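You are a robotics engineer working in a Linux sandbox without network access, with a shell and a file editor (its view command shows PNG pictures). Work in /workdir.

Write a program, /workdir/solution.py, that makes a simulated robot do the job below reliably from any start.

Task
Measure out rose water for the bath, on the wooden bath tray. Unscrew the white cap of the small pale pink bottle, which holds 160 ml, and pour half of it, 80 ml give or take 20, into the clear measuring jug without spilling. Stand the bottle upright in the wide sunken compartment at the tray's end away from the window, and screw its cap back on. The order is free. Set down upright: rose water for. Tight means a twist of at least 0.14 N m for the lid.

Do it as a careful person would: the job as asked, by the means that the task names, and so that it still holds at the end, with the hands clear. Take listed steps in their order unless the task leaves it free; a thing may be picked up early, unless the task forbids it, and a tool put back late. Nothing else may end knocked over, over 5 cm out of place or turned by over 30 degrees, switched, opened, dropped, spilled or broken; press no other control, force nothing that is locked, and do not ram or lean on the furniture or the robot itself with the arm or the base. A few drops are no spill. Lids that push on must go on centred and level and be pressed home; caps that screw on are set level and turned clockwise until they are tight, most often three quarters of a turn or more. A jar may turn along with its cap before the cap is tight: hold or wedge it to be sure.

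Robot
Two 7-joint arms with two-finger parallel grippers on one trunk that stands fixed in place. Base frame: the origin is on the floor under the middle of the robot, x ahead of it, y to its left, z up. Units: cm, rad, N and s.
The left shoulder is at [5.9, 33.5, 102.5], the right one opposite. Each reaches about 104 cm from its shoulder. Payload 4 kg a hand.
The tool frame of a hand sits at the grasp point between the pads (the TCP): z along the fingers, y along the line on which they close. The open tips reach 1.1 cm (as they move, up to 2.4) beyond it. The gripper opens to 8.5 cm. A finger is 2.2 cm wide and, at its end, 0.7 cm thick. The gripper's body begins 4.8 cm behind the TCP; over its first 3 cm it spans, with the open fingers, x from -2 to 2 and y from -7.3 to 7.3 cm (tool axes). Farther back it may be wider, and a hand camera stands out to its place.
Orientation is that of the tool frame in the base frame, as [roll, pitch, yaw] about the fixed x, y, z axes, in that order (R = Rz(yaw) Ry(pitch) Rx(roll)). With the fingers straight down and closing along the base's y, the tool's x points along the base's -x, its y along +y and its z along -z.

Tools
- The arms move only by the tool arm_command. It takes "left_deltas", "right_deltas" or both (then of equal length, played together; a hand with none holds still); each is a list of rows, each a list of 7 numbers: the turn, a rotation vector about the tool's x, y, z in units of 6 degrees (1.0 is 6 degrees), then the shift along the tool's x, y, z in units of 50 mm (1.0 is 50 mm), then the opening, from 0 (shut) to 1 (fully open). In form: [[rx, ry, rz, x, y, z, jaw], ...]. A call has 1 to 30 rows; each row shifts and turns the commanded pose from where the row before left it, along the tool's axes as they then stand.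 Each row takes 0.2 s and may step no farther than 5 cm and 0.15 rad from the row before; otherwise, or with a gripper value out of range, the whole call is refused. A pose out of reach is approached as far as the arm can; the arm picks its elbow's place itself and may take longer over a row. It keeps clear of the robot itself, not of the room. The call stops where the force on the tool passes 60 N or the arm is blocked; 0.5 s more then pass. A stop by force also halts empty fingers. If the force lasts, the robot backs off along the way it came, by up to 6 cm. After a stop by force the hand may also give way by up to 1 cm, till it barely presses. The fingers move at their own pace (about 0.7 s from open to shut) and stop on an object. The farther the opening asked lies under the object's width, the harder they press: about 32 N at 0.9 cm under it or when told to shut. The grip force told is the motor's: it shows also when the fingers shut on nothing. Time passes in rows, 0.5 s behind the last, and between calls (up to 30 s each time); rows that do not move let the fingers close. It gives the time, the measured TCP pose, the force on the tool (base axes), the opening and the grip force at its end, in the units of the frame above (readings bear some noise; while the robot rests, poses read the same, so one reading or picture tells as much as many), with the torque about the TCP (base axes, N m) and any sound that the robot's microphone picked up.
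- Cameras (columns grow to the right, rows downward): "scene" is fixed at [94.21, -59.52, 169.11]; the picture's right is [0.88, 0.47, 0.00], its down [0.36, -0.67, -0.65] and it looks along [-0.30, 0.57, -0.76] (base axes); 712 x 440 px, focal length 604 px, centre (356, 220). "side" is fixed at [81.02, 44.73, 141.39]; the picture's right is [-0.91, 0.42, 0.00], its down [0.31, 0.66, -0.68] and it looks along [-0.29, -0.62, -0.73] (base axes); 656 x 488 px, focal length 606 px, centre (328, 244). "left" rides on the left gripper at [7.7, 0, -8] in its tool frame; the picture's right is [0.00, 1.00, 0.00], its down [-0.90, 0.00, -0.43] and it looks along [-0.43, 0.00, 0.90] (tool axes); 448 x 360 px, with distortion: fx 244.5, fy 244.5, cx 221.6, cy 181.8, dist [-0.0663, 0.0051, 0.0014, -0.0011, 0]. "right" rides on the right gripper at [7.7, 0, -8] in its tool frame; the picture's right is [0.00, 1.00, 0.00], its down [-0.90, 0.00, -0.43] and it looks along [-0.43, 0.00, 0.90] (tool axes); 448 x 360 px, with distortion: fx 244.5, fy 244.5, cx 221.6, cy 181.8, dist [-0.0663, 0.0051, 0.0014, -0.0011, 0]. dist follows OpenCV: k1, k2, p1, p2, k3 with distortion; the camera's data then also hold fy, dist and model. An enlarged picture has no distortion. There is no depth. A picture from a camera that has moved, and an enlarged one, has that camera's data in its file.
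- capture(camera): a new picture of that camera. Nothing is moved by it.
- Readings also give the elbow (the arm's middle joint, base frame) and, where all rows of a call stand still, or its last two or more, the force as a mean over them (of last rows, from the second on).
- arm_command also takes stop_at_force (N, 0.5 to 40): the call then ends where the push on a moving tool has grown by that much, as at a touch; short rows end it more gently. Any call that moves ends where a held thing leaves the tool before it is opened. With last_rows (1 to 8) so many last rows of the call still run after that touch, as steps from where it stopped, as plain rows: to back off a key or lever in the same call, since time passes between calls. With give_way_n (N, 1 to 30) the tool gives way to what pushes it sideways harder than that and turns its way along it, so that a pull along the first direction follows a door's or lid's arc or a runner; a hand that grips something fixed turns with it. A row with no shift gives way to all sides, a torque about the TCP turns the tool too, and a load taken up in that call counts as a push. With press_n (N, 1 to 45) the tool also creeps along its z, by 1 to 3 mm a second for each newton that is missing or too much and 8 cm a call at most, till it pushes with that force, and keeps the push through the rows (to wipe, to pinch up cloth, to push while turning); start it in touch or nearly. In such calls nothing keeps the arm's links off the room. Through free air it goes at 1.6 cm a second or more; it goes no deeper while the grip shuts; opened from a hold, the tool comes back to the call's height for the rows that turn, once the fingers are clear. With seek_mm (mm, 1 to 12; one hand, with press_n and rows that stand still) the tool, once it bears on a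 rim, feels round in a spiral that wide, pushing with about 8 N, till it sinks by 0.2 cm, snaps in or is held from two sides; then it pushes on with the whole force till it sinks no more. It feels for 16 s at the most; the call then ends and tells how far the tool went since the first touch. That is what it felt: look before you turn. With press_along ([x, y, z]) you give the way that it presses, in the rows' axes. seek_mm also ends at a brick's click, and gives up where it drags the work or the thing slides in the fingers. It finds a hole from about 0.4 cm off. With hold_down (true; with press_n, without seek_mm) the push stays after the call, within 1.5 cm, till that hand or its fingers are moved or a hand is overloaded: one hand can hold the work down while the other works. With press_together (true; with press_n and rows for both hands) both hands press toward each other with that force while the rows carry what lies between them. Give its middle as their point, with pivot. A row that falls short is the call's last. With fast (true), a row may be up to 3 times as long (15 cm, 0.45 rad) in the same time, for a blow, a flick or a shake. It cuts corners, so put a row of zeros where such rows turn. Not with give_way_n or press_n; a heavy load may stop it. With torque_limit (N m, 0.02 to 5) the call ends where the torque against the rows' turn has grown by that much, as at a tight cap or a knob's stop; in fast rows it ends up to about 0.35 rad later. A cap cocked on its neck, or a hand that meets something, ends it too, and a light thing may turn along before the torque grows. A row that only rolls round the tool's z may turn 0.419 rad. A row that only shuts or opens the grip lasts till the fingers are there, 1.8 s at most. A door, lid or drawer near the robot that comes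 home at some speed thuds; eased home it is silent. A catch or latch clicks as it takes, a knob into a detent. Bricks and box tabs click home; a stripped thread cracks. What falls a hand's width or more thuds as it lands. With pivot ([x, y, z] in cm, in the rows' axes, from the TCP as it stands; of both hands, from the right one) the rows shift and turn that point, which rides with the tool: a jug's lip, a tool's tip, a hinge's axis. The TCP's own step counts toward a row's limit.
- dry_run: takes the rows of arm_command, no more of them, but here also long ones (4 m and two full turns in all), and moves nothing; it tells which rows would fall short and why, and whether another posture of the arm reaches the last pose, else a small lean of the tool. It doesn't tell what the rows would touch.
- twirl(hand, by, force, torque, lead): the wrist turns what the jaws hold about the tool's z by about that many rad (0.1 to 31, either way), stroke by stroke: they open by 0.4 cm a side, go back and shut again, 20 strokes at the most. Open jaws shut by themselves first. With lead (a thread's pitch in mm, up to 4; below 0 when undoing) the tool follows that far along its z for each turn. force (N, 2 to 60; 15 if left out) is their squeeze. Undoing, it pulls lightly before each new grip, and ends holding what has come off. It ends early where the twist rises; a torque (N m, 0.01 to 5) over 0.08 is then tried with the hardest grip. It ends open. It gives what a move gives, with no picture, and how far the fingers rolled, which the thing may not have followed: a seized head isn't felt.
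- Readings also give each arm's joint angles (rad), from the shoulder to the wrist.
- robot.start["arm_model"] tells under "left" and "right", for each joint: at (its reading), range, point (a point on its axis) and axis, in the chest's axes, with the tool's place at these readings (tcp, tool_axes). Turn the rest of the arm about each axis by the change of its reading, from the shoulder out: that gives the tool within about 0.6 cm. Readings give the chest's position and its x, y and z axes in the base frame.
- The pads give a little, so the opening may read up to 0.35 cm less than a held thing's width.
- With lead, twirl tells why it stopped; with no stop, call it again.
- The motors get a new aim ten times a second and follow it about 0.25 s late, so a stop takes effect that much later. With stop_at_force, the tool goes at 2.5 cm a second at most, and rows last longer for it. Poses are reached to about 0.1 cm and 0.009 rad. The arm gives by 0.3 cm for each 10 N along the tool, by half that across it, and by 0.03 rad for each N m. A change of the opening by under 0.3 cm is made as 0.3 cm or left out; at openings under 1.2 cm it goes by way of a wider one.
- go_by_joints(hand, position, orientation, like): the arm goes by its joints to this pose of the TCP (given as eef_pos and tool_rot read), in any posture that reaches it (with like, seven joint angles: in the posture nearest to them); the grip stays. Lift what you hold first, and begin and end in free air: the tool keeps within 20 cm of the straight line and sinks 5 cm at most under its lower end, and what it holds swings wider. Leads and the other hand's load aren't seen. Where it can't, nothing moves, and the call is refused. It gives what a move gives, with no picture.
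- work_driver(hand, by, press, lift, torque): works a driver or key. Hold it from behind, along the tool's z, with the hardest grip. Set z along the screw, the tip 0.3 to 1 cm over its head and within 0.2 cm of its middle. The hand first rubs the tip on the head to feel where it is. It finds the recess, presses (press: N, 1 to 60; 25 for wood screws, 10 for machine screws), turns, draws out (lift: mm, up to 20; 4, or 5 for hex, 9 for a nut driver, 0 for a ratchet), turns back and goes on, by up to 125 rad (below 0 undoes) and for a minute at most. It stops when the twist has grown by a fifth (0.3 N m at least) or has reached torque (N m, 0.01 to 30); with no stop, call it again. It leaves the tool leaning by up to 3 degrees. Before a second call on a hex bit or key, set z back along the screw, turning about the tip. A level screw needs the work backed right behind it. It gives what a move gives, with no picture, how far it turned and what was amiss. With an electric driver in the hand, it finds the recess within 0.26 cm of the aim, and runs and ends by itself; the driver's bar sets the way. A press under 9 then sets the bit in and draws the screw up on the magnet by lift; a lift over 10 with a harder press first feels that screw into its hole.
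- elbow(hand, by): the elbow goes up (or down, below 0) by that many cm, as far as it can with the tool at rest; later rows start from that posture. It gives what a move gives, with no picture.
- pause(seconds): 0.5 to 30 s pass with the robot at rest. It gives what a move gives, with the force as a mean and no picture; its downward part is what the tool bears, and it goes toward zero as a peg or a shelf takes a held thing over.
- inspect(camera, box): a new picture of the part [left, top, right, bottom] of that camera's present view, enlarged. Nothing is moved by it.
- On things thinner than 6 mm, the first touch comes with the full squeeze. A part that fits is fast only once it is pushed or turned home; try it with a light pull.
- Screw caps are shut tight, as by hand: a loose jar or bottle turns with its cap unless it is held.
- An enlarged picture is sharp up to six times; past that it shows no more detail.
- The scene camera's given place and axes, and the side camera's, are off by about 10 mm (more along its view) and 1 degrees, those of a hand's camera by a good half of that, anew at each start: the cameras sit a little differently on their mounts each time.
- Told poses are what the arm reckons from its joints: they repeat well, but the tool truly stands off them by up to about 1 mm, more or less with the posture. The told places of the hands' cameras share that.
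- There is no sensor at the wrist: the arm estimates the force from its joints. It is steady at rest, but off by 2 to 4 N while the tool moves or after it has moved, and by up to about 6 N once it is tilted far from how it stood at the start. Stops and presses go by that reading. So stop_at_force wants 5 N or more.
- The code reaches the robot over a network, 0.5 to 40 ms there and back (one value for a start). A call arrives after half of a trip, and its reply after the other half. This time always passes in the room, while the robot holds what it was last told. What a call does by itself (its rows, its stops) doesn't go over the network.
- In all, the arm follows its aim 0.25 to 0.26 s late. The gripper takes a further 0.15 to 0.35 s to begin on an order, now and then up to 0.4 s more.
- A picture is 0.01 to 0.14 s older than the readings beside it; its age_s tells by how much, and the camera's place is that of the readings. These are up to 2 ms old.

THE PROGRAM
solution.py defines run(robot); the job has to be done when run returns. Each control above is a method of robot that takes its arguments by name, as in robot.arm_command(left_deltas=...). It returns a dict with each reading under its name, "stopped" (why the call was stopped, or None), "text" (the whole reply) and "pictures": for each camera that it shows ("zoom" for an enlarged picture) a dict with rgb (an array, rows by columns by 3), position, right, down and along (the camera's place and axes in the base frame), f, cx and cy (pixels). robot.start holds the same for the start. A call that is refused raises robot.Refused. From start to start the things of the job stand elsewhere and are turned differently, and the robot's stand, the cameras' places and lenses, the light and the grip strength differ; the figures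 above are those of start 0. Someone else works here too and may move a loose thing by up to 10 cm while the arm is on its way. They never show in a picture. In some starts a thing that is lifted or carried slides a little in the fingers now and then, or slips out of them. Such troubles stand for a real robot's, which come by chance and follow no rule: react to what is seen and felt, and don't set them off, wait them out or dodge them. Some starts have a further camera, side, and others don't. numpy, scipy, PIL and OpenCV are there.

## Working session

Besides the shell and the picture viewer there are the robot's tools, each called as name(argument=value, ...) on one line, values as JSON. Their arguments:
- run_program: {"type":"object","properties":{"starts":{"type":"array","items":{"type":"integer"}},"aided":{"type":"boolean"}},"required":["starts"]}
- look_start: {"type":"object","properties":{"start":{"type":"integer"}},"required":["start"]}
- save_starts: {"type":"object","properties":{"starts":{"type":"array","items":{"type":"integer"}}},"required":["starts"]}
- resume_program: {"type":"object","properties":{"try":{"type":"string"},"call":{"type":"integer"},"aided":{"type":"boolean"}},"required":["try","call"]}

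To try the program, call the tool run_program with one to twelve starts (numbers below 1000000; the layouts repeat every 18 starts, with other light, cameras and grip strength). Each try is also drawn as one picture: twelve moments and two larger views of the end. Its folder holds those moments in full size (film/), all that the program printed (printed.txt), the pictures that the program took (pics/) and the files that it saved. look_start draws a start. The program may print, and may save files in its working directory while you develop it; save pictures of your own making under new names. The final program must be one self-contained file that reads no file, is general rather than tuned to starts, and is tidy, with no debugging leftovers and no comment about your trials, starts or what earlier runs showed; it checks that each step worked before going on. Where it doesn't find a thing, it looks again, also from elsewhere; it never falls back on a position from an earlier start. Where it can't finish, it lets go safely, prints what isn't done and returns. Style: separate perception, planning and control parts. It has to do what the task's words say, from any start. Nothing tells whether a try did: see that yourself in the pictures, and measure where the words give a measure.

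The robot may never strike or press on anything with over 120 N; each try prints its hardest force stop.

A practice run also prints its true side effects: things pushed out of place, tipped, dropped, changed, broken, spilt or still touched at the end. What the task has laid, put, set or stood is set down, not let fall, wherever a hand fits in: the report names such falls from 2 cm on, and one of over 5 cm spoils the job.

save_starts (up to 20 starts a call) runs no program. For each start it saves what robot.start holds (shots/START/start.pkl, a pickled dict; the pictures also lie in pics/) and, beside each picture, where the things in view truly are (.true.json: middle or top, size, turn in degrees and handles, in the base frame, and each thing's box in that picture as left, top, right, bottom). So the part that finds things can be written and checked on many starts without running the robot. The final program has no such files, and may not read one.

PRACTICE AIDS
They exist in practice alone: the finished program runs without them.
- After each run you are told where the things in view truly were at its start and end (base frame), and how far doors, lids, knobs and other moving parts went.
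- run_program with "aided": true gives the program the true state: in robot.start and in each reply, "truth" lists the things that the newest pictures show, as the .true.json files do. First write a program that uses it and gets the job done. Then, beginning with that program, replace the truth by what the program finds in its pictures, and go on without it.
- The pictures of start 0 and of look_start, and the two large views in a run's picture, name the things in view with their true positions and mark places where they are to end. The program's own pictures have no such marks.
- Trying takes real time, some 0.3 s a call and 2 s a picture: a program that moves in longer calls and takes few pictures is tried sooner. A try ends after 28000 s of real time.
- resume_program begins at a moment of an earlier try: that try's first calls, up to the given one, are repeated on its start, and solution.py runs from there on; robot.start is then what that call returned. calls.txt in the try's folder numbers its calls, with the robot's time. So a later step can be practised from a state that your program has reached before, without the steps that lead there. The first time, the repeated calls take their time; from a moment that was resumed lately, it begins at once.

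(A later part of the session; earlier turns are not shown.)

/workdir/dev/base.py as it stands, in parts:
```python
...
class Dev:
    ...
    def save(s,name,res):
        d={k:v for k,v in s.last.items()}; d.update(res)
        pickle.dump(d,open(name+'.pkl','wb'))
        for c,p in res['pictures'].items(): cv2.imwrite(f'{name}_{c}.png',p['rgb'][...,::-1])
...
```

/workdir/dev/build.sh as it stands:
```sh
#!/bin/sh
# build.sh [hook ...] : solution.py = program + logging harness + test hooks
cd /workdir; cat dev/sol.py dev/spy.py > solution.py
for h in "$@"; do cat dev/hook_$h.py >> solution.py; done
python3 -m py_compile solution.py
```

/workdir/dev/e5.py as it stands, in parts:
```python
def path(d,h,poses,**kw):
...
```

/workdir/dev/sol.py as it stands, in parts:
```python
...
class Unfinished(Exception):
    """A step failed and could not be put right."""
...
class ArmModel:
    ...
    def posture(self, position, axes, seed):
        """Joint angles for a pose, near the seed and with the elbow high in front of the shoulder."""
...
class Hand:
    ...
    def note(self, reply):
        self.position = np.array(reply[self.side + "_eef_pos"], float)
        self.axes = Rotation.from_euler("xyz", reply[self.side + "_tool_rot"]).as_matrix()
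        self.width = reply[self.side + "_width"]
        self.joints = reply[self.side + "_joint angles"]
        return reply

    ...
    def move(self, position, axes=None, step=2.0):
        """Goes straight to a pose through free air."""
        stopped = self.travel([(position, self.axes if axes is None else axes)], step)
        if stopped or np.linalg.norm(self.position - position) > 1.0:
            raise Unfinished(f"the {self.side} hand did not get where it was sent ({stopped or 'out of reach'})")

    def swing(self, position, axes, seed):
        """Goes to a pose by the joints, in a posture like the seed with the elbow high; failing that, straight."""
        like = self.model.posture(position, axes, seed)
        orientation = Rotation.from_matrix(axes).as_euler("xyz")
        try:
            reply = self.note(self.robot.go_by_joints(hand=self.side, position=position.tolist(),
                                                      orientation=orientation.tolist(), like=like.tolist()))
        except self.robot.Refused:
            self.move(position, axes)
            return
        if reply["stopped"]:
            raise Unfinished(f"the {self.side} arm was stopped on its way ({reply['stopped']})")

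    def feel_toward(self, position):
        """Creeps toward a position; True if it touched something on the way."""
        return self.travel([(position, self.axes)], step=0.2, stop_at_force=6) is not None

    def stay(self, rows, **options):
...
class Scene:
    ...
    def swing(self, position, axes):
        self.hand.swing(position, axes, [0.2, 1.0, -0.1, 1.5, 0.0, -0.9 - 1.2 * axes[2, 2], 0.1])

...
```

```bash
cd /workdir; sed -n 850,1272p dev/sol.py; cat dev/hook_refuse.py
```

```text
    def held_by_body(self):
        return self.hand.holds(BODY_WIDTHS)

    def point(self, height):
        """A point on the axis of the held bottle."""
        return self.hand.world(self.held_foot + height * self.held_axis)

    def upright_axes(self, azimuth=None):
        """The tool's axes that hold the bottle upright, with the fingers toward the azimuth, or as they point now."""
        if azimuth is None:
            azimuth = np.arctan2(self.hand.axes[1, 2], self.hand.axes[0, 2])
        return side_axes(azimuth, max(np.arctan2(-self.held_axis[2], self.held_axis[0]), 0))

    def sight(self, foot, reach):
        """Looks for the cap or the neck ring of a bottle that is expected at `foot`; True if it is seen."""
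        outline, height = (CAP, CAP_HEIGHT) if self.closed else (RING, RING_HEIGHT)
        found = self.hand.find(replace(outline, lean=self.lean), foot + height * self.lean[:, 2], reach)
        self.foot = foot if found is None else found - height * self.lean[:, 2]
        return found is not None

    def sight_standing(self, reach, tolerance):
        """Looks for the bottle on the tray; True if it stands within the tolerance of where it was."""
        expected = self.scene.tray.ground_under(self.foot)
        return self.sight(expected, [reach, reach, 1.2]) and np.linalg.norm(self.foot - expected) < tolerance

    def sight_held(self):
        """Looks how the bottle sits in the fingers; False if it is gone, unseen, or has slid or swung far."""
        expected = self.foot = self.point(0)
        if self.held and not self.held_by_body:
            self.hand.stay(3)  # the fingers may still be shutting
        if not self.held:
            return False
        seen = self.held_by_body and self.sight(expected, [1.5, 0.4, 2.6])
        if not seen or np.linalg.norm(flat(self.foot - expected)) > 1.1:
            self.sight_slipped(self.foot)
        self.held_foot = self.hand.local(self.foot)
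        return seen and np.linalg.norm(self.foot + GRIP_HEIGHT * UP - self.hand.position) < 1.2

    def sight_slipped(self, guess):
        """Looks for a bottle that has swung about the pads or hangs low between them."""
        pads, hinge = self.hand.position, unit(flat(self.hand.axes[:, 1]))
        if self.closed and self.held_by_body and (swung := find_swung_bottle(self.hand.look(), pads, hinge)):
            self.foot, self.held_axis = swung[0], swung[1] @ self.hand.axes
        elif not self.sight(pads + 0.5 * np.cross(UP, hinge) - 11.8 * UP, [2.0, 0.4, 4.2]) and self.held_by_body:
            self.foot = guess

    def read_level(self, highest):
        """How high the liquid stands in the upright bottle; None if that can't be seen."""
        for half_height in (5.0, 7.0):
            level = find_level(self.hand.zoom(self.foot + 8 * UP, half_height), self.foot, highest)
            if level is not None:
                return level
        return None

    def take(self):
        """Closes the hand round the standing bottle; if things aren't as expected, they are surveyed anew."""
        for _ in range(4):
            if self.approach() and self.close():
                return
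            self.find_anew()
        raise Unfinished("the bottle could not be gripped")

    def find_anew(self):
        self.let_go()
        self.foot = self.scene.find_things(self.closed)

    def approach(self):
        """Brings the open fingers round the bottle, looking for it again at each stage of the way in."""
        axes = side_axes(grasp_azimuth(self.foot, self.scene.jug))
        self.hand.opening = BODY_OPENING
        for short, reach, tolerance in ((STANDOFF, 4.5, 3.0), (6, 3.0, 1.5), (0, 1.5, 1.2)):
            self.hand.move(self.foot + GRIP_HEIGHT * UP - short * axes[:, 2], axes)
            if not self.sight_standing(reach, tolerance):
                return False
            if short == STANDOFF and self.scene.jug_in_doubt(self.hand, enough=0.36):
                return False
        return True

    def close(self):
        """Shuts the fingers on the bottle that stands between them, and notes how it sits."""
        self.held_axis = UP @ side_axes(0)
        self.hand.move(self.foot + GRIP_HEIGHT * UP, self.upright_axes(), step=1.0)
        self.hand.grip(0)
        seen = self.held_by_body and self.sight_standing(0.8, 1.0)
        self.held_foot = self.hand.local(self.foot)
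        return seen

    def let_go(self):
        """Opens the fingers and draws the hand back from the bottle."""
        self.hand.grip(BODY_OPENING)
        fingers = unit(flat(self.hand.axes[:, 2]))
        self.hand.shift(-max(STANDOFF - (self.foot - self.hand.position) @ fingers, 0) * fingers)

    def bring(self, feet, azimuths=None, step=1.0):
        """Takes the upright bottle's foot through the places; True if it got there and still sits well."""
        if not self.held:
            return False
        all_axes = [self.upright_axes(azimuth) for azimuth in azimuths or [None] * len(feet)]
        stopped = self.hand.travel([(foot - axes @ self.held_foot, axes) for foot, axes in zip(feet, all_axes)], step)
        return self.sight_held() and not stopped

    def lift_to(self, height):
        return self.bring([flat(self.foot) + height * UP])

    def lower(self, place):
        """Lowers the held bottle onto a place of the tray till it bears; False if it hangs on an edge."""
        floor = self.scene.tray.centre[2]
        if np.linalg.norm(self.foot - place) > 0.9 and (self.held_by_body or self.foot[2] > floor + 0.9):
            hover = flat(place) + (floor + CARRY_HEIGHT) * UP
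            height = max(self.foot[2], hover[2])
            self.bring([flat(self.foot) + height * UP, flat(place) + height * UP, hover])
            if np.linalg.norm(flat(self.foot - place)) > 0.2:
                self.bring([hover])
        if self.held:
            highest_foot = max(self.foot[2], self.hand.position[2] - GRIP_HEIGHT)
            self.hand.feel_toward(self.hand.position - (highest_foot - place[2] + 1.2) * UP)
        self.sight_held()
        return not self.held or self.foot[2] < place[2] + BOARD_HEIGHT / 2

    def set_down(self, place):
        """Stands the bottle at a place, lets it settle upright and grips it afresh, also if it has slipped out."""
        if not any(self.lower(place + along * self.scene.tray.axes[:, 0]) for along in (0, -1.2, 1.2)):
            raise Unfinished("the bottle would not stand level on the tray")
        was_held = self.held
        self.hand.grip(BODY_OPENING)
        self.hand.stay(4)
        if not (was_held and self.sight_standing(1.5, 1.2) and self.close()):
            self.foot = self.scene.tray.ground_under(self.foot)
            self.let_go()
            self.take()

    def carry(self, spot):
        """Carries the standing bottle just above the tray, round the jug, to above a spot; True if it got there."""
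        azimuth = np.arctan2(self.hand.axes[1, 2], self.hand.axes[0, 2])
        route = carry_route(self.foot, azimuth, spot, self.scene.tray, self.scene.jug)
        height = self.scene.tray.centre[2] + CARRY_HEIGHT + (0 if route else JUG_HEIGHT)
        places, azimuths = zip(*route or [(spot, WORK_AZIMUTH)])
        return self.lift_to(height) and self.bring([flat(place) + height * UP for place in places], azimuths, step=2.0)

    def stand_at(self, spot):
        """Stands the bottle at a spot in the compartment, and keeps hold of it."""
        for _ in range(10):
            if self.scene.tray.sunken_at(self.foot) and np.linalg.norm(self.foot - spot) < 1.3:
                return
            self.set_down(spot if self.carry(spot) else firm_place(self.scene.tray, self.foot))
        raise Unfinished("the bottle could not be stood in the compartment")

    def tip(self, lean):
        """Tips the standing bottle from upright by a small turn, on the edge of its foot."""
        axes = lean @ self.upright_axes(WORK_AZIMUTH)
        foot = self.point(0) + BOTTLE_RADIUS * (np.linalg.norm(lean[:2, 2]) - np.linalg.norm(self.lean[:2, 2])) * UP
        self.hand.move(foot - axes @ self.held_foot, axes)
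        self.lean = lean

    def measure(self):
        """Where the foot of the held bottle is, as exactly as its cap or its neck ring shows it."""
        for reach in ([0.8, 0.5, 1.2], [1.5, 1.0, 2.0]):
            if self.sight(self.point(0), reach):
                return self.foot
        raise Unfinished(f"the bottle's {'cap' if self.closed else 'neck'} was not seen")


class Cap:
    """The cap, as the left hand takes it off the bottle, keeps it and puts it back."""

    def __init__(self, hand, bottle):
        self.hand, self.bottle = hand, bottle
        self.tight_height = None
        self.seat = self.seat_axes = self.joints = None

    @property
    def held(self):
        return self.hand.holds(CAP_WIDTHS)

    @property
    def axis(self):
        return self.bottle.lean[:, 2]

    @property
    def waypoint(self):
        """A point above and beside the bottle, by which the hand comes and goes."""
        return self.bottle.point(CAP_HEIGHT) + np.array([-7.0, 11.0, 16.0])

    def find_top(self):
        """The cap's top as the left hand finds it. Two views half a turn apart cancel its camera's error."""
        top = self.bottle.foot + CAP_HEIGHT * self.axis
        axes = self.bottle.lean @ down_axes(WORK_AZIMUTH + np.pi)
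        self.hand.opening = CAP_OPENING + 1
        self.hand.shift(self.waypoint - self.hand.position, step=3.0)
        self.hand.swing(top + 12 * self.axis - 3 * unit(flat(top - self.hand.model.shoulder)), axes, CAP_POSTURE)
        sightings = []
        for roll in (0, -np.pi / 2, -np.pi):
            self.hand.move(top + 4 * self.axis, axes @ turn(roll * UP))
            if roll != -np.pi / 2:
                view = self.hand.zoom(top, 4.0)
                found = find_close_by(view, replace(CAP, lean=self.bottle.lean), top, [2.0, 1.3, 2.2])
                if found is not None:
                    ray = found - view.position
                    sightings.append(view.position + ray * ((top - view.position) @ self.axis) / (ray @ self.axis))
        if len(sightings) == 2 and np.linalg.norm(np.mean(sightings, 0) - top) < 1.2:
            return np.mean(sightings, 0)
        return top

    def let_go(self):
        """Opens the fingers and rises off the cap."""
        self.hand.grip(CAP_OPENING)
        self.hand.shift(5 * self.axis, step=1.0)

    def take_off(self):
        """Unscrews the cap and lifts it off the neck, noting where the hand stood as it came free."""
        for _ in range(4):
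            self.hand.move(self.find_top() + CAP_GRIP_DEPTH * self.axis, step=1.0)
            self.hand.grip(0)
            if self.held and "come off" in self.hand.twirl(-1, force=30, torque=1.5)[1]:
                free, self.seat_axes = self.hand.position, self.hand.axes
                self.hand.shift(5 * self.axis, step=1.0)
                if self.held:
                    self.bottle.closed = False
                    self.seat = free - self.bottle.measure()
                    return
            self.let_go()
            self.bottle.measure()
        raise Unfinished("the cap would not come off")

    def unscrew(self):
        """Takes the cap off the held bottle and out of the way."""
        closed_foot = self.bottle.measure()
        self.take_off()
        self.tight_height = (closed_foot - self.bottle.foot) @ self.axis
        self.hand.move(self.waypoint)
        self.joints = self.hand.joints

    def screw_on(self):
        """Puts the cap back and turns it tight; one that doesn't come down as far as it sat is taken off again."""
        self.hand.swing(self.waypoint, self.seat_axes, self.joints)
        for attempt in range(3):
            if attempt:
                self.take_off()
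            open_foot = self.bottle.measure()
            self.set_on_neck(open_foot + self.seat)
            rolled, stopped = self.hand.twirl(1, force=20, torque=CAP_TORQUE)
            self.let_go()
            self.bottle.closed = True
            if not self.bottle.sight(open_foot + (self.tight_height + 0.6) * self.axis, [1.0, 0.6, 0.9]):
                self.bottle.closed = False
                break
            gap = (self.bottle.foot - open_foot) @ self.axis - self.tight_height
            if "torque asked for" in stopped and rolled > THREAD_TURN - 0.7 and gap < 0.25:
                self.hand.move(self.waypoint)
                return
        raise Unfinished("the cap would not screw on tight")

    def set_on_neck(self, seat):
        """Lowers the cap till it bears, feels round in case that is on the rim, and lets it rest on its thread."""
        def height():
            return (self.hand.position - seat) @ self.axis

        self.hand.move(seat + 5 * self.axis, self.seat_axes)
        self.hand.move(seat + 2 * self.axis, self.seat_axes, step=1.0)
        if not self.held or not self.hand.feel_toward(seat - 2.4 * self.axis):
            raise Unfinished("the cap did not meet the neck")
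        touch, touch_height = self.hand.position, height()
        for width in (6, 10) if touch_height > -0.25 else (6,):
            self.hand.stay(2, press_n=8, seek_mm=width)
            if height() < touch_height - 0.5:
                break
            self.hand.move(touch, self.seat_axes, step=0.3)
        if height() > 0.35:
            raise Unfinished("the cap would not go onto the neck")
        self.hand.grip(CAP_OPENING)
        self.hand.shift(-(height() + 0.5) * self.axis)

    def lay_down(self):
        """Lays the cap on a free place of the tray; the fingers point away from the shoulder to reach it."""
        scene, shoulder = self.bottle.scene, self.hand.model.shoulder
        place = free_place(scene.tray, [self.bottle.foot, scene.jug], shoulder)
        axes = tipping(unit(flat(shoulder - place)), np.radians(35)) @ self.hand.axes
        self.hand.shift(max(place[2] + 30 - self.hand.position[2], 0) * UP)
        self.hand.travel([(flat(place) + self.hand.position[2] * UP, axes), (place + 5 * UP, axes)], stop_at_force=10)
        self.hand.feel_toward(place + UP)
        self.hand.grip(CAP_OPENING)
        self.hand.shift(20 * UP)


# ======================================================================================================
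# The job
# ======================================================================================================


class Job:
    """The steps of the job in their order, and the list of those that aren't done."""

    POURING, STANDING, CLOSING = "pouring half of the rose water", "standing the bottle", "screwing the cap on tight"

    def __init__(self, robot):
        self.troubles = (Unfinished, robot.Refused)
        self.left, self.right = Hand(robot, "left"), Hand(robot, "right")
        self.scene = Scene(self.right)
        self.bottle = Bottle(self.right, self.scene)
        self.cap = Cap(self.left, self.bottle)
        self.spot = self.lean = None
        self.undone = [self.POURING, self.STANDING]

    def do(self):
        self.attempt(self.work)
        self.attempt(self.release_bottle)
        self.attempt(self.release_cap)
        print("Not done: " + "; ".join(self.undone) if self.undone else "Done.")

    def attempt(self, step, *arguments):
        try:
            step(*arguments)
        except self.troubles as trouble:
            print("Trouble:", trouble)

    def work(self):
        self.make_room()
        self.bottle.foot = self.scene.survey()
        self.bottle.take()
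        first_level = self.bottle.read_level(RING_HEIGHT - 1.2)
        self.spot, self.lean = standing_spot(self.scene.tray, self.scene.jug, self.left.model)
        self.bottle.stand_at(self.spot)
        self.undone.append(self.CLOSING)
        self.work_on_cap(self.cap.unscrew)
        self.attempt(self.measure_out, first_level)
        if not self.bottle.held:
            self.bottle.take()
        self.bottle.stand_at(self.spot)
        self.work_on_cap(self.cap.screw_on)
        self.undone.remove(self.CLOSING)

    def make_room(self):
        """Takes the left hand aside, out of the way of the right hand's survey."""
        self.left.shift(np.array([0.0, max(28 - self.left.position[1], 0.0), 0.0]), step=3.0)

    def work_on_cap(self, step):
        """Runs a step of the left hand with the bottle leaning toward it as far as its reach asks."""
        self.bottle.tip(self.lean)
        try:
            step()
        finally:
            self.bottle.tip(np.eye(3))

    def measure_out(self, first_level):
        """Pours till half is out, going by the level in the bottle after each pour."""
        keep = (FULL_ML if first_level is None else liquid_below(0, first_level)) - POUR_ML
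        aim = keep
        for _ in range(10):
            if not self.pour(pour_tilt(aim)):
                continue
            level = self.bottle.read_level((first_level or LABEL_TOP + 1.5) + 0.3)
            if level is None:
                raise Unfinished("the level in the bottle could not be read after the pour")
            short = liquid_below(0, level) - keep
            if short < -ALLOWED_ML:
                raise Unfinished(f"{POUR_ML - short:.0f} ml went into the jug")
            if short < 0.6 * ALLOWED_ML:
                self.undone.remove(self.POURING)
                return
            aim -= min(short - 5, 12)
        raise Unfinished("the pours did not bring enough into the jug")

    def pour(self, tilt):
        """Carries the bottle to the jug, tips it and stands it back; False if it never came to the tipping."""
        bottle, scene = self.bottle, self.scene
        self.left.swing(*jug_watch_pose(scene.jug, np.radians(-65)), WATCH_POSTURE)
        over_jug = scene.jug[2] + JUG_HEIGHT + 2.5
        lifted = bottle.lift_to(self.spot[2] + 2) and bottle.lift_to(over_jug)
        lined_up = lifted and self.line_up()
        jug_lost = lined_up and scene.jug_in_doubt(self.left, enough=0.48)
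        if lined_up and not jug_lost:
            self.tip_out(tilt)
        if lifted:
            bottle.bring([flat(bottle.foot) + over_jug * UP, flat(self.spot) + over_jug * UP],
                         [None, WORK_AZIMUTH], step=2.0)
        bottle.set_down(self.spot)
        if jug_lost:
            bottle.find_anew()
            bottle.take()
        bottle.stand_at(self.spot)
        return lined_up and not jug_lost

    def pour_poses(self, tilts):
        return [pour_pose(self.scene.jug, tilt, self.bottle.held_foot, self.bottle.held_axis) for tilt in tilts]

    def line_up(self):
        """Brings the upright bottle beside the jug's mouth; True if it got there and still sits well."""
        stopped = self.right.travel(self.pour_poses([0]))
        return self.bottle.sight_held() and not stopped

    def tip_out(self, tilt):
        """Tips the bottle over the jug, slowly once the stream is near, waits for it to die down and rights it."""
        steep = np.radians(60)
        tilts = np.append(np.linspace(0, steep, 16)[1:], np.linspace(steep, tilt, 16)[1:])
        if not self.right.follow(self.pour_poses(tilts)):
            self.right.follow(self.pour_poses([tilt] * 25))
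        reached = np.arccos(np.clip(UP @ self.right.axes @ self.bottle.held_axis, -1, 1))
        self.right.travel(self.pour_poses(np.linspace(reached, 0, 25)[1:]))
        self.bottle.sight_held()

    def release_bottle(self):
        """Leaves the bottle standing, checks from a step back that it does, and lifts the hand clear."""
        bottle = self.bottle
        if bottle.foot is None:
            return
        ground = self.scene.tray.ground_under(bottle.foot)
        if bottle.held and bottle.foot[2] > ground[2] + 0.9:
            bottle.lower(ground if self.spot is None else self.spot)
        bottle.let_go()
        if bottle.sight_standing(3.0, 3.0) and self.scene.tray.sunken_at(bottle.foot):
            self.undone.remove(self.STANDING)
        self.right.shift(10 * UP)

    def release_cap(self):
        if self.cap.held and not self.bottle.closed:
            self.right.shift(np.array([0.0, -15.0, 20.0]))
            self.cap.lay_down()
        elif self.left.opening == 0:
            self.cap.let_go()


def run(robot):
    Job(robot).do()

_getattr = Spy.__getattr__
def _ga(s, name):
    if name == "go_by_joints" and (s.n > 3):
        def refuse(**k):
            dlog("HOOK refused"); raise s.Refused("hook")
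        if s.n < 20 or s.n > 50: return refuse
    return _getattr(s, name)
Spy.__getattr__ = _ga
```

```bash
cd /workdir; python3 - <<'EOF'
p='dev/sol.py'; s=open(p).read()
old=s[s.index('    def swing(self, position, axes, seed):'):s.index('    def feel_toward(')]
new='''    def swing(self, position, axes, seed):
        """Goes to a pose by the joints, in a posture like the seed with the elbow high."""
        like = self.model.posture(position, axes, seed)
        orientation = Rotation.from_matrix(axes).as_euler("xyz")
        reply = self.note(self.robot.go_by_joints(hand=self.side, position=position.tolist(),
                                                  orientation=orientation.tolist(), like=like.tolist()))
        if reply["stopped"]:
            raise Unfinished(f"the {self.side} arm was stopped on its way ({reply['stopped']})")

    def hop(self, position, axes, seed):
        """Swings to a pose high above the tray; goes there straight if the way by the joints is refused."""
        try:
            self.swing(position, axes, seed)
        except self.robot.Refused:
            self.move(position, axes)

'''
s=s.replace(old,new)
s=s.replace("self.hand.swing(top + 12","self.hand.hop(top + 12")
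s=s.replace("self.hand.swing(self.waypoint","self.hand.hop(self.waypoint")
s=s.replace("self.left.swing(*jug_watch_pose","self.left.hop(*jug_watch_pose")
open(p,'w').write(s)
EOF
grep -n "swing(\|hop(" dev/sol.py; awk 'length>120' dev/sol.py; cp dev/sol.py solution.py; python3 -m py_compile solution.py && echo ok; python3 -m pyflakes solution.py 2>&1 | head
```

```text
721:    def swing(self, position, axes, seed):
730:    def hop(self, position, axes, seed):
733:            self.swing(position, axes, seed)
799:    def swing(self, position, axes):
800:        self.hand.swing(position, axes, [0.2, 1.0, -0.1, 1.5, 0.0, -0.9 - 1.2 * axes[2, 2], 0.1])
804:            self.swing(*aimed(side_axes(0, np.radians(60)), np.array([68.0, across, 58]), 50))
813:            self.swing(*pose)
1042:        self.hand.hop(top + 12 * self.axis - 3 * unit(flat(top - self.hand.model.shoulder)), axes, CAP_POSTURE)
1087:        self.hand.hop(self.waypoint, self.seat_axes, self.joints)
1218:        self.left.hop(*jug_watch_pose(scene.jug, np.radians(-65)), WATCH_POSTURE)
ok
python3.13: No module named pyflakes
```

run_program(starts=[5200,5201,5202,5203,5204,5205,5206,5207,5208,5209,5210,5211])

```text
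start 5200: the program ran to its end; ended at 226 s after 103 calls; force stops 0; side effects: none; picture: runs/032_start5200/film.png
truly, at the start (base frame, cm): rose water bottle middle [72.2, -1.4, 66.2], turned 106.0 degrees; measuring jug middle [76.2, 11.0, 64.6], turned 0.0 degrees; bath tray's end compartment top [63.0, 6.0, 57.0], turned -90.0 degrees; lid middle [72.2, -1.4, 73.1], turned 106.0 degrees
truly, at the end (base frame, cm): rose water bottle middle [63.1, 6.0, 64.4], turned 105.0 degrees; measuring jug middle [76.2, 11.0, 64.6], turned 0.0 degrees; bath tray's end compartment top [63.0, 6.0, 57.0], turned -90.0 degrees; lid middle [63.1, 6.0, 71.3], turned 145.0 degrees; strawberry middle [87.4, 2.6, 60.3], turned 70.0 degrees; bunch of grapes middle [88.8, 6.7, 60.9], turned -80.0 degrees; cheese slice middle [89.5, -1.3, 60.6], turned -78.0 degrees; cheese slice middle [89.5, -1.1, 60.2], turned -83.0 degrees; snack plate middle [89.8, 3.8, 59.8], turned -90.0 degrees; strawberry middle [92.0, 3.6, 60.3], turned -78.0 degrees
truly, parts that move: wire book rest turns from 0 (shut) to 35 (open) degrees: -0 at the start, -0 to -0 on the way, -0 at the end
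Done.

start 5201: the program ran to its end; ended at 226 s after 102 calls; force stops 0; side effects: none; picture: runs/032_start5201/film.png
truly, at the start (base frame, cm): rose water bottle middle [76.8, -11.5, 66.2], turned 59.0 degrees; measuring jug middle [81.2, 1.0, 64.6], turned 0.0 degrees; bath tray's end compartment top [68.0, -4.0, 57.0], turned -90.0 degrees; lid middle [76.8, -11.5, 73.1], turned 59.0 degrees
truly, at the end (base frame, cm): rose water bottle middle [67.5, -3.1, 64.4], turned 54.0 degrees; measuring jug middle [81.2, 1.0, 64.6], turned 0.0 degrees; bath tray's end compartment top [68.0, -4.0, 57.0], turned -90.0 degrees; lid middle [67.5, -3.1, 71.3], turned 63.0 degrees; strawberry middle [92.4, -7.4, 60.3], turned 70.0 degrees; bunch of grapes middle [93.8, -3.3, 60.9], turned -80.0 degrees; cheese slice middle [94.5, -11.3, 60.6], turned -78.0 degrees; cheese slice middle [94.5, -11.1, 60.2], turned -83.0 degrees; snack plate middle [94.8, -6.2, 59.8], turned -90.0 degrees; strawberry middle [97.0, -6.4, 60.3], turned -78.0 degrees
truly, parts that move: wire book rest turns from 0 (shut) to 35 (open) degrees: -0 at the start, -0 to -0 on the way, -0 at the end
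Trouble: the level in the bottle could not be read after the pour
Not done: pouring half of the rose water

start 5202: the program ran to its end; ended at 91 s after 65 calls; force stops 0; side effects: rose water tipped; picture: runs/032_start5202/film.png
truly, at the start (base frame, cm): rose water bottle middle [76.2, -3.7, 66.2], turned 140.0 degrees; measuring jug middle [81.2, 6.0, 64.6], turned 0.0 degrees; bath tray's end compartment top [68.0, 1.0, 57.0], turned -90.0 degrees; lid middle [76.2, -3.7, 73.1], turned 140.0 degrees
truly, at the end (base frame, cm): rose water bottle middle [71.5, -1.0, 61.3], turned 106.0 degrees; measuring jug middle [81.2, 6.0, 64.6], turned 0.0 degrees; bath tray's end compartment top [68.0, 1.0, 57.0], turned -90.0 degrees; lid middle [78.2, -1.0, 63.3], turned 106.0 degrees; strawberry middle [92.4, -2.4, 60.3], turned 70.0 degrees; bunch of grapes middle [93.8, 1.7, 60.9], turned -80.0 degrees; cheese slice middle [94.5, -6.3, 60.6], turned -78.0 degrees; cheese slice middle [94.5, -6.1, 60.2], turned -83.0 degrees
truly, parts that move: wire book rest turns from 0 (shut) to 35 (open) degrees: -0 at the start, -0 to -0 on the way, -0 at the end
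Trouble: the bottle would not stand level on the tray
Not done: pouring half of the rose water; standing the bottle

start 5203: the program ran to its end; ended at 210 s after 100 calls; force stops 0; side effects: none; picture: runs/032_start5203/film.png
truly, at the start (base frame, cm): rose water bottle middle [82.4, -3.0, 66.2], turned -166.0 degrees; measuring jug middle [86.2, 6.0, 64.6], turned 0.0 degrees; bath tray's end compartment top [73.0, 1.0, 57.0], turned -90.0 degrees; lid middle [82.4, -3.0, 73.1], turned -166.0 degrees
truly, at the end (base frame, cm): rose water bottle middle [72.8, 5.9, 64.4], turned 164.0 degrees; measuring jug middle [86.2, 6.0, 64.6], turned 0.0 degrees; bath tray's end compartment top [73.0, 1.0, 57.0], turned -90.0 degrees; lid middle [72.8, 5.9, 71.3], turned -163.0 degrees; strawberry middle [97.4, -2.4, 60.3], turned 70.0 degrees; bunch of grapes middle [98.8, 1.7, 60.9], turned -80.0 degrees; cheese slice middle [99.5, -6.3, 60.6], turned -78.0 degrees; cheese slice middle [99.5, -6.1, 60.2], turned -83.0 degrees; snack plate middle [99.8, -1.2, 59.8], turned -90.0 degrees; strawberry middle [102.0, -1.4, 60.3], turned -78.0 degrees
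truly, parts that move: wire book rest turns from 0 (shut) to 35 (open) degrees: -0 at the start, -0 to -0 on the way, -0 at the end
Done.

start 5204: the program ran to its end; ended at 223 s after 101 calls; force stops 0; side effects: none; picture: runs/032_start5204/film.png
truly, at the start (base frame, cm): rose water bottle middle [77.6, -5.1, 66.2], turned -40.0 degrees; measuring jug middle [81.2, 6.0, 64.6], turned 0.0 degrees; bath tray's end compartment top [68.0, 1.0, 57.0], turned -90.0 degrees; lid middle [77.6, -5.1, 73.1], turned -40.0 degrees
truly, at the end (base frame, cm): rose water bottle middle [68.3, 1.3, 64.4], turned -45.0 degrees; measuring jug middle [81.2, 6.0, 64.6], turned 0.0 degrees; bath tray's end compartment top [68.0, 1.0, 57.0], turned -90.0 degrees; lid middle [68.3, 1.3, 71.3], turned -25.0 degrees; strawberry middle [92.4, -2.4, 60.3], turned 70.0 degrees; bunch of grapes middle [93.8, 1.7, 60.9], turned -80.0 degrees; cheese slice middle [94.5, -6.3, 60.6], turned -78.0 degrees; cheese slice middle [94.5, -6.1, 60.2], turned -83.0 degrees; snack plate middle [94.8, -1.2, 59.8], turned -90.0 degrees; strawberry middle [97.0, -1.4, 60.3], turned -78.0 degrees; chocolate bar middle [100.5, -2.3, 60.4], turned -101.0 degrees
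truly, parts that move: wire book rest turns from 0 (shut) to 35 (open) degrees: -0 at the start, -0 to -0 on the way, -0 at the end
Done.

start 5205: the program ran to its end; ended at 223 s after 101 calls; force stops 0; side effects: none; picture: runs/032_start5205/film.png
truly, at the start (base frame, cm): rose water bottle middle [83.5, -5.3, 66.2], turned 2.0 degrees; measuring jug middle [86.2, 6.0, 64.6], turned 0.0 degrees; bath tray's end compartment top [73.0, 1.0, 57.0], turned -90.0 degrees; lid middle [83.5, -5.3, 73.1], turned 2.0 degrees
truly, at the end (base frame, cm): rose water bottle middle [72.3, 5.7, 64.4], turned 15.0 degrees; measuring jug middle [86.2, 6.0, 64.6], turned 0.0 degrees; bath tray's end compartment top [73.0, 1.0, 57.0], turned -90.0 degrees; lid middle [72.3, 5.7, 71.3], turned 26.0 degrees; strawberry middle [97.4, -2.4, 60.3], turned 70.0 degrees; bunch of grapes middle [98.8, 1.7, 60.9], turned -80.0 degrees; cheese slice middle [99.5, -6.3, 60.6], turned -78.0 degrees; cheese slice middle [99.5, -6.1, 60.2], turned -83.0 degrees; snack plate middle [99.8, -1.2, 59.8], turned -90.0 degrees; strawberry middle [102.0, -1.4, 60.3], turned -78.0 degrees
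truly, parts that move: wire book rest turns from 0 (shut) to 35 (open) degrees: -0 at the start, -0 to -0 on the way, -0 at the end
Done.

start 5206: the program ran to its end; ended at 238 s after 111 calls; force stops 0; side effects: none; picture: runs/032_start5206/film.png
truly, at the start (base frame, cm): rose water bottle middle [74.6, 0.2, 66.2], turned -70.0 degrees; measuring jug middle [76.2, 11.0, 64.6], turned 0.0 degrees; bath tray's end compartment top [63.0, 6.0, 57.0], turned -90.0 degrees; lid middle [74.6, 0.2, 73.1], turned -70.0 degrees
truly, at the end (base frame, cm): rose water bottle middle [62.7, 5.7, 64.4], turned -75.0 degrees; measuring jug middle [76.2, 11.0, 64.6], turned 0.0 degrees; bath tray's end compartment top [63.0, 6.0, 57.0], turned -90.0 degrees; lid middle [62.7, 5.7, 71.3], turned -35.0 degrees; strawberry middle [87.4, 2.6, 60.3], turned 70.0 degrees; bunch of grapes middle [88.8, 6.7, 60.9], turned -80.0 degrees; cheese slice middle [89.5, -1.2, 60.6], turned -78.0 degrees; cheese slice middle [89.5, -1.1, 60.2], turned -83.0 degrees; snack plate middle [89.8, 3.8, 59.8], turned -90.0 degrees; strawberry middle [92.0, 3.6, 60.3], turned -78.0 degrees
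truly, parts that move: wire book rest turns from 0 (shut) to 35 (open) degrees: -0 at the start, -0 to -0 on the way, -0 at the end
Done.

start 5207: the program ran to its end; ended at 224 s after 101 calls; force stops 0; side effects: none; picture: runs/032_start5207/film.png
truly, at the start (base frame, cm): rose water bottle middle [84.1, -4.4, 66.2], turned 107.0 degrees; measuring jug middle [86.2, 6.0, 64.6], turned 0.0 degrees; bath tray's end compartment top [73.0, 1.0, 57.0], turned -90.0 degrees; lid middle [84.1, -4.4, 73.1], turned 107.0 degrees
truly, at the end (base frame, cm): rose water bottle middle [72.5, 5.8, 64.4], turned 105.0 degrees; measuring jug middle [86.2, 6.0, 64.6], turned 0.0 degrees; bath tray's end compartment top [73.0, 1.0, 57.0], turned -90.0 degrees; lid middle [72.5, 5.8, 71.4], turned 125.0 degrees; strawberry middle [97.4, -2.4, 60.3], turned 70.0 degrees; bunch of grapes middle [98.8, 1.7, 60.9], turned -80.0 degrees; cheese slice middle [99.5, -6.3, 60.6], turned -78.0 degrees; cheese slice middle [99.5, -6.1, 60.2], turned -83.0 degrees; snack plate middle [99.8, -1.2, 59.8], turned -90.0 degrees; strawberry middle [102.0, -1.4, 60.3], turned -78.0 degrees
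truly, parts that move: wire book rest turns from 0 (shut) to 35 (open) degrees: -0 at the start, -0 to -0 on the way, -0 at the end
Done.

start 5208: the program ran to its end; ended at 225 s after 101 calls; force stops 0; side effects: none; picture: runs/032_start5208/film.png
truly, at the start (base frame, cm): rose water bottle middle [76.8, -7.0, 66.2], turned 140.0 degrees; measuring jug middle [81.2, 6.0, 64.6], turned 0.0 degrees; bath tray's end compartment top [68.0, 1.0, 57.0], turned -90.0 degrees; lid middle [76.8, -7.0, 73.1], turned 140.0 degrees
truly, at the end (base frame, cm): rose water bottle middle [67.6, 0.9, 64.4], turned 136.0 degrees; measuring jug middle [81.2, 6.0, 64.6], turned 0.0 degrees; bath tray's end compartment top [68.0, 1.0, 57.0], turned -90.0 degrees; lid middle [67.6, 0.9, 71.3], turned 155.0 degrees; strawberry middle [92.4, -2.4, 60.3], turned 70.0 degrees; bunch of grapes middle [93.8, 1.7, 60.9], turned -80.0 degrees; cheese slice middle [94.5, -6.3, 60.6], turned -78.0 degrees; cheese slice middle [94.5, -6.1, 60.2], turned -83.0 degrees; snack plate middle [94.8, -1.2, 59.8], turned -90.0 degrees; strawberry middle [97.0, -1.4, 60.3], turned -78.0 degrees
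truly, parts that move: wire book rest turns from 0 (shut) to 35 (open) degrees: -0 at the start, -0 to -0 on the way, -0 at the end
Done.

start 5209: the program ran to its end; ended at 221 s after 101 calls; force stops 0; side effects: none; picture: runs/032_start5209/film.png
truly, at the start (base frame, cm): rose water bottle middle [75.6, -5.9, 66.2], turned 15.0 degrees; measuring jug middle [81.2, 6.0, 64.6], turned 0.0 degrees; bath tray's end compartment top [68.0, 1.0, 57.0], turned -90.0 degrees; lid middle [75.6, -5.9, 73.1], turned 15.0 degrees
truly, at the end (base frame, cm): rose water bottle middle [67.8, 1.0, 64.4], turned 15.0 degrees; measuring jug middle [81.2, 6.0, 64.6], turned 0.0 degrees; bath tray's end compartment top [68.0, 1.0, 57.0], turned -90.0 degrees; lid middle [67.8, 1.0, 71.3], turned 30.0 degrees; strawberry middle [92.4, -2.4, 60.3], turned 70.0 degrees; bunch of grapes middle [93.8, 1.7, 60.9], turned -80.0 degrees; cheese slice middle [94.5, -6.3, 60.6], turned -78.0 degrees; cheese slice middle [94.5, -6.1, 60.2], turned -83.0 degrees; snack plate middle [94.8, -1.2, 59.8], turned -90.0 degrees; strawberry middle [97.0, -1.4, 60.3], turned -78.0 degrees
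truly, parts that move: wire book rest turns from 0 (shut) to 35 (open) degrees: -0 at the start, -0 to -0 on the way, -0 at the end
Done.

start 5210: the program ran to its end; ended at 21 s after 6 calls; force stops 0; side effects: none; picture: runs/032_start5210/film.png
truly, at the start (base frame, cm): rose water bottle middle [81.0, -3.7, 66.2], turned -6.0 degrees; measuring jug middle [81.2, 6.0, 64.6], turned 0.0 degrees; bath tray's end compartment top [68.0, 1.0, 57.0], turned -90.0 degrees; lid middle [81.0, -3.7, 73.1], turned -6.0 degrees
truly, at the end (base frame, cm): rose water bottle middle [81.0, -3.7, 66.2], turned -6.0 degrees; measuring jug middle [81.2, 6.0, 64.6], turned 0.0 degrees; bath tray's end compartment top [68.0, 1.0, 57.0], turned -90.0 degrees; lid middle [81.0, -3.7, 73.1], turned -6.0 degrees; strawberry middle [92.4, -2.4, 60.3], turned 70.0 degrees; cheese slice middle [94.5, -6.2, 60.6], turned -78.0 degrees; cheese slice middle [94.5, -6.1, 60.2], turned -83.0 degrees; bunch of grapes middle [93.8, 1.7, 60.9], turned -80.0 degrees; snack plate middle [94.8, -1.2, 59.8], turned -90.0 degrees; strawberry middle [97.0, -1.4, 60.3], turned -78.0 degrees; chocolate bar middle [100.5, -2.3, 60.4], turned -101.0 degrees; orange slice middle [109.6, 2.5, 73.3], turned -97.0 degrees; make-up cloth middle [106.5, -18.6, 64.7], its own corners [[101.0, -19.0, 59.4], [112.5, -19.1, 60.3], [111.5, -18.4, 59.1], [100.0, -17.8, 59.7]], 12% lying open; bath tray middle [99.4, 1.0, 58.0], turned -90.0 degrees; wire book rest middle [109.2, -16.3, 66.7], turned to -0.0 degrees (shut 0.0, open 35.0); wine glass middle [111.2, 2.6, 69.7], turned -90.0 degrees
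truly, parts that move: wire book rest turns from 0 (shut) to 35 (open) degrees: -0 at the start, -0 to -0 on the way, -0 at the end
Trouble: it found no way there; nothing moved
Not done: pouring half of the rose water; standing the bottle

start 5211: the program ran to its end; ended at 227 s after 101 calls; force stops 0; side effects: none; picture: runs/032_start5211/film.png
truly, at the start (base frame, cm): rose water bottle middle [85.6, -10.2, 66.2], turned -80.0 degrees; measuring jug middle [86.2, 1.0, 64.6], turned 0.0 degrees; bath tray's end compartment top [73.0, -4.0, 57.0], turned -90.0 degrees
truly, at the end (base frame, cm): rose water bottle middle [72.5, 0.8, 64.4], turned -76.0 degrees; measuring jug middle [86.2, 1.0, 64.6], turned 0.0 degrees; bath tray's end compartment top [73.0, -4.0, 57.0], turned -90.0 degrees; lid middle [72.5, 0.8, 71.3], turned -67.0 degrees; strawberry middle [97.4, -7.4, 60.3], turned 70.0 degrees; bunch of grapes middle [98.8, -3.3, 60.9], turned -80.0 degrees; cheese slice middle [99.5, -11.3, 60.6], turned -78.0 degrees; cheese slice middle [99.5, -11.1, 60.2], turned -83.0 degrees; snack plate middle [99.8, -6.2, 59.8], turned -90.0 degrees; strawberry middle [102.0, -6.4, 60.3], turned -78.0 degrees
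truly, parts that move: wire book rest turns from 0 (shut) to 35 (open) degrees: -0 at the start, -0 to -0 on the way, -0 at the end
Done.
```

```bash
cd /workdir; cat runs/032_start5202/calls.txt | cut -c1-200; ls runs/032_start5202 runs/032_start5202/pics; echo; cat runs/032_start5210/calls.txt | cut -c1-250; cat dev/spy.py
```

```text
1 1.2 s arm_command
2 13.0 s go_by_joints
3 13.0 s capture
4 20.8 s go_by_joints
5 20.8 s capture
6 26.7 s go_by_joints
7 26.7 s capture
8 32.4 s go_by_joints
9 32.4 s capture
10 34.6 s go_by_joints
11 34.7 s capture
12 36.4 s go_by_joints
13 36.4 s capture
14 39.0 s go_by_joints
15 39.1 s capture
16 44.2 s arm_command
17 44.2 s inspect
18 44.6 s capture
19 46.0 s arm_command
20 46.1 s inspect
21 47.7 s arm_command
22 47.7 s inspect
23 48.7 s arm_command
24 50.4 s arm_command
25 50.4 s inspect
26 50.6 s inspect
27 51.5 s arm_command
28 51.5 s inspect
29 55.8 s arm_command
30 55.8 s inspect
31 56.0 s capture
32 57.8 s arm_command
33 58.9 s arm_command
34 58.9 s inspect
35 60.4 s arm_command
36 61.5 s arm_command
37 61.6 s inspect
38 63.5 s arm_command
39 64.7 s arm_command
40 64.7 s inspect
41 66.2 s arm_command
42 67.3 s arm_command
43 67.3 s inspect
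44 69.0 s arm_command
45 70.1 s arm_command
46 70.1 s inspect
47 71.8 s arm_command
48 73.0 s arm_command
49 73.0 s inspect
50 76.7 s arm_command
51 77.8 s arm_command
52 77.9 s inspect
53 80.0 s arm_command
54 81.1 s arm_command
55 81.1 s inspect
56 82.2 s arm_command
57 83.3 s arm_command
58 83.3 s inspect
59 84.9 s arm_command
60 86.0 s arm_command
61 86.1 s inspect
62 87.5 s arm_command
63 89.3 s arm_command
64 89.3 s inspect
65 91.1 s arm_command
runs/032_start5202:
calls.txt
film
film.png
pics
printed.txt
solution.py

runs/032_start5202/pics:
000_left.json
000_left.png
000_right.json
000_right.png
000_scene.json
000_scene.png
000_side.json
000_side.png
004_right.json
004_right.png
007_right.json
007_right.png
010_right.json
010_right.png
013_right.json
013_right.png
015_right.json
015_right.png
017_right.json
017_right.png
020_right.json
020_right.png
023_zoom.json
023_zoom.png
024_right.json
024_right.png
026_zoom.json
026_zoom.png
028_zoom.json
028_zoom.png
032_zoom.json
032_zoom.png
033_zoom.json
033_zoom.png
035_zoom.json
035_zoom.png
038_zoom.json
038_zoom.png
039_right.json
039_right.png
042_zoom.json
042_zoom.png
046_zoom.json
046_zoom.png
049_zoom.json
049_zoom.png
053_zoom.json
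053_zoom.png
056_zoom.json
056_zoom.png
060_zoom.json
060_zoom.png
063_zoom.json
063_zoom.png
067_zoom.json
067_zoom.png
070_zoom.json
070_zoom.png
074_zoom.json
074_zoom.png
077_zoom.json
077_zoom.png

1 1.2 s arm_command
2 13.3 s go_by_joints
3 13.3 s capture
4 21.1 s go_by_joints
5 21.1 s capture


# ---------------------------------------------------------------- development harness (not part of the final file)
import copy, builtins, pickle, time, traceback, sys
np.set_printoptions(precision=2, suppress=True, linewidth=220)
_log = open("log.txt", "w")
def dlog(*a):
    builtins.print(*a, file=_log); _log.flush()
def print(*a):
    dlog("PRINT", *a); builtins.print(*a)
def _truth(reply):
    t = reply.get("truth") or []
    T = {x["name"]: x for x in t}
    out = ""
    for key, name in (("B", "rose water bottle"), ("L", "lid"), ("J", "measuring jug")):
        if name in T: out += f" {key}{T[name]['centre']}t{T[name]['tilt']}y{T[name]['yaw']:.0f}"
    return out
def _where():
    return ">".join(f.name for f in traceback.extract_stack() if f.filename == __file__ or f.filename.endswith("solution.py") if not f.name.startswith(("_", "<")) and f.name not in ("run", "do", "call", "follow", "traced", "attempt", "work", "work_on_cap", "travel", "zoom", "find", "sight"))
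class Spy:
    def __init__(s, robot):
        s._r = robot; s.n = 0; s.start = robot.start; s.Refused = robot.Refused; s.pic = 0
    def __getattr__(s, name):
        f = getattr(s._r, name)
        def call(**k):
            s.n += 1
            try: r = f(**k)
            except Exception as e:
                dlog(s.n, _where(), name, "REFUSED", e); raise
            side = k.get("hand") or k.get("camera") or ("left" if "left_deltas" in k else "right")
            if name in ("capture", "inspect"):
                pickle.dump({**r, "where": _where(), "side": side, "mount": getattr(_job, side).mount if side in ("left", "right") else None, "foot": _job.bottle.foot, "closed": _job.bottle.closed, "lean": _job.bottle.lean, "tray": _job.scene.tray and (_job.scene.tray.centre, _job.scene.tray.yaw)}, open(f"p{s.n:03d}.pkl", "wb"))
                dlog(s.n, _where(), name, side, _truth(r))
            else:
                extra = [l for l in r["text"].split("\n") if not l.startswith(("left_", "right_", "chest", "time", "truth")) and "joints allow" not in l]
                dlog(s.n, f"t{r['time']}", _where(), side, r[side + "_eef_pos"], "w", r[side + "_width"], "F", r[side + "_wrist_force"], "q", np.round(r[side + "_joint angles"], 2), _truth(r), extra if extra else "")
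            return r
        return call
_search = search
def search(views, outline, centre, reach, grain, axes, blurs=(2, 1)):
    name = "SWUNG" if isinstance(outline, SwingingOutline) else [k for k, v in globals().items() if isinstance(v, type(outline)) and getattr(v, "arcs", None) is getattr(outline, "arcs", None) and getattr(v, "edges", None) is getattr(outline, "edges", None)][0]
    t = time.process_time()
    weak = copy.copy(outline); weak.enough = -1
    place = _search(views, weak, centre, reach, grain, axes, blurs)
    score = support(views, outline, place[None], blurs[-1])[0]
    dlog("    search", name, place, "off", place - centre, f"score {score:.2f}", "" if score >= outline.enough else "REJECTED", f"{time.process_time() - t:.1f}s")
    return place if score >= outline.enough else None
_calibrate = calibrate_mount
def calibrate_mount(views):
    m = _calibrate(views); dlog("    mount", m[:3], np.degrees(m[3:])); return m
_find_level = find_level
def find_level(*a):
    v = _find_level(*a); dlog("    level", v, v and f"{liquid_below(0, v):.0f} ml"); return v
_Job = Job
def Job(robot):
    global _job
    _job = _Job(robot); return _job
_run = run
def run(robot):
    pickle.dump(robot.start, open("p000.pkl", "wb"))
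    try: _run(Spy(robot))
    except Exception:
        dlog(traceback.format_exc()); raise
```

View /workdir/runs/032_start5202/film.png

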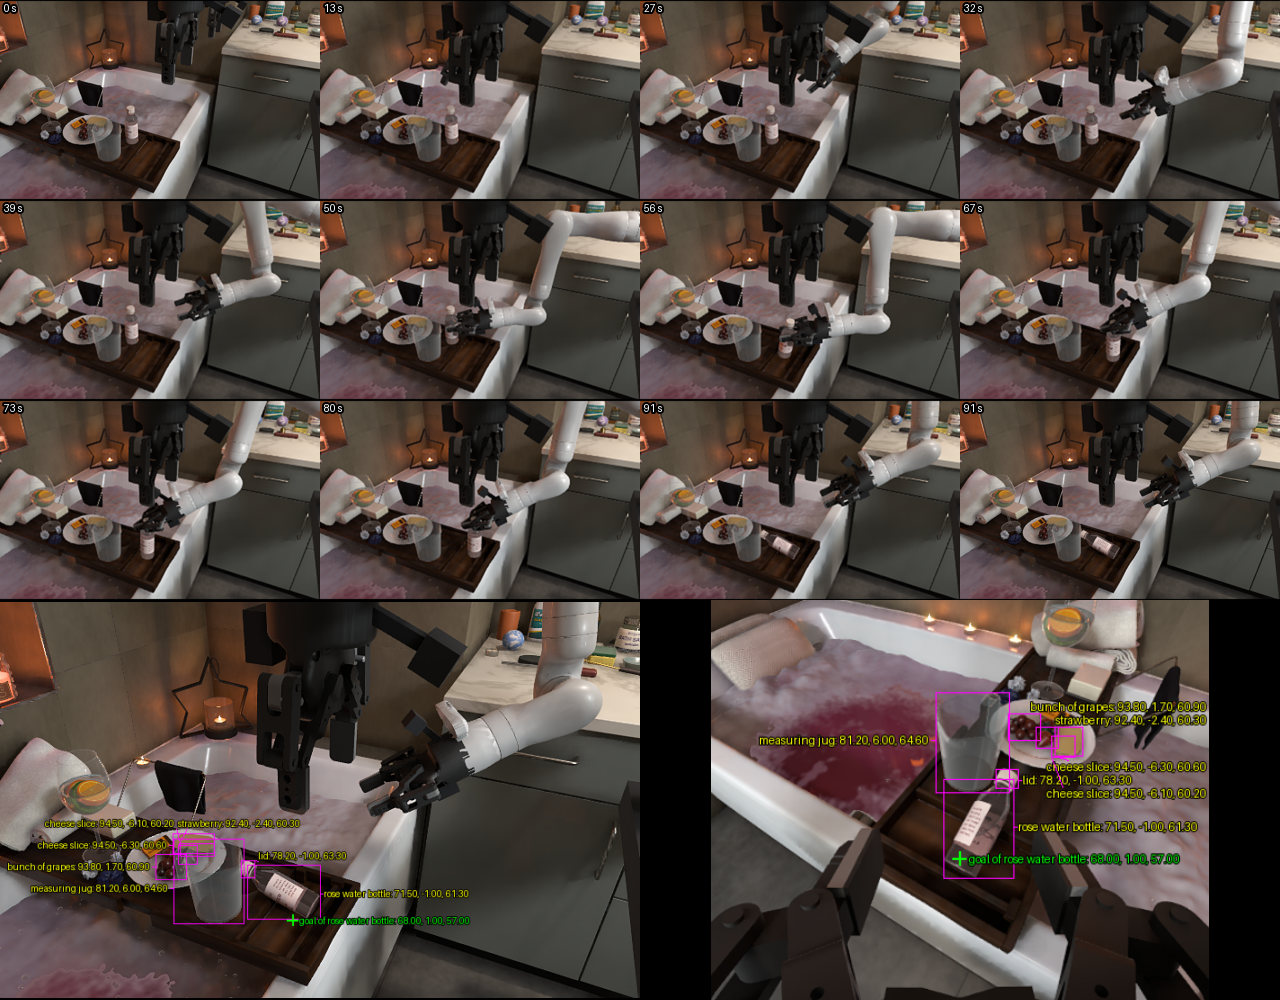

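```bash
cd /workdir; cat dev/mont.py; python3 - <<'EOF'
from PIL import Image, ImageDraw
import glob,os
fs=[f for f in sorted(glob.glob('runs/032_start5202/pics/*.png')) if int(os.path.basename(f)[:3])>=32]
W,H=336,270
im=Image.new('RGB',(W*4,H*((len(fs)+3)//4)))
for i,f in enumerate(fs):
    a=Image.open(f).convert('RGB').resize((W,H)); ImageDraw.Draw(a).text((3,3),os.path.basename(f),fill='yellow'); im.paste(a,(W*(i%4),H*(i//4)))
im.save('dev/m.png')
EOF
dev/build.sh
```

```text
import sys
from PIL import Image
def mont(files,out='/tmp/v.png',cols=3):
    ims=[Image.open(f).convert('RGB') for f in files]
    W=max(i.width for i in ims);H=max(i.height for i in ims)
    rows=(len(ims)+cols-1)//cols
    m=Image.new('RGB',(W*cols,H*rows))
    for k,i in enumerate(ims): m.paste(i,((k%cols)*W,(k//cols)*H))
    m.save(out)
if __name__=='__main__': mont(sys.argv[2:],cols=int(sys.argv[1]))
```

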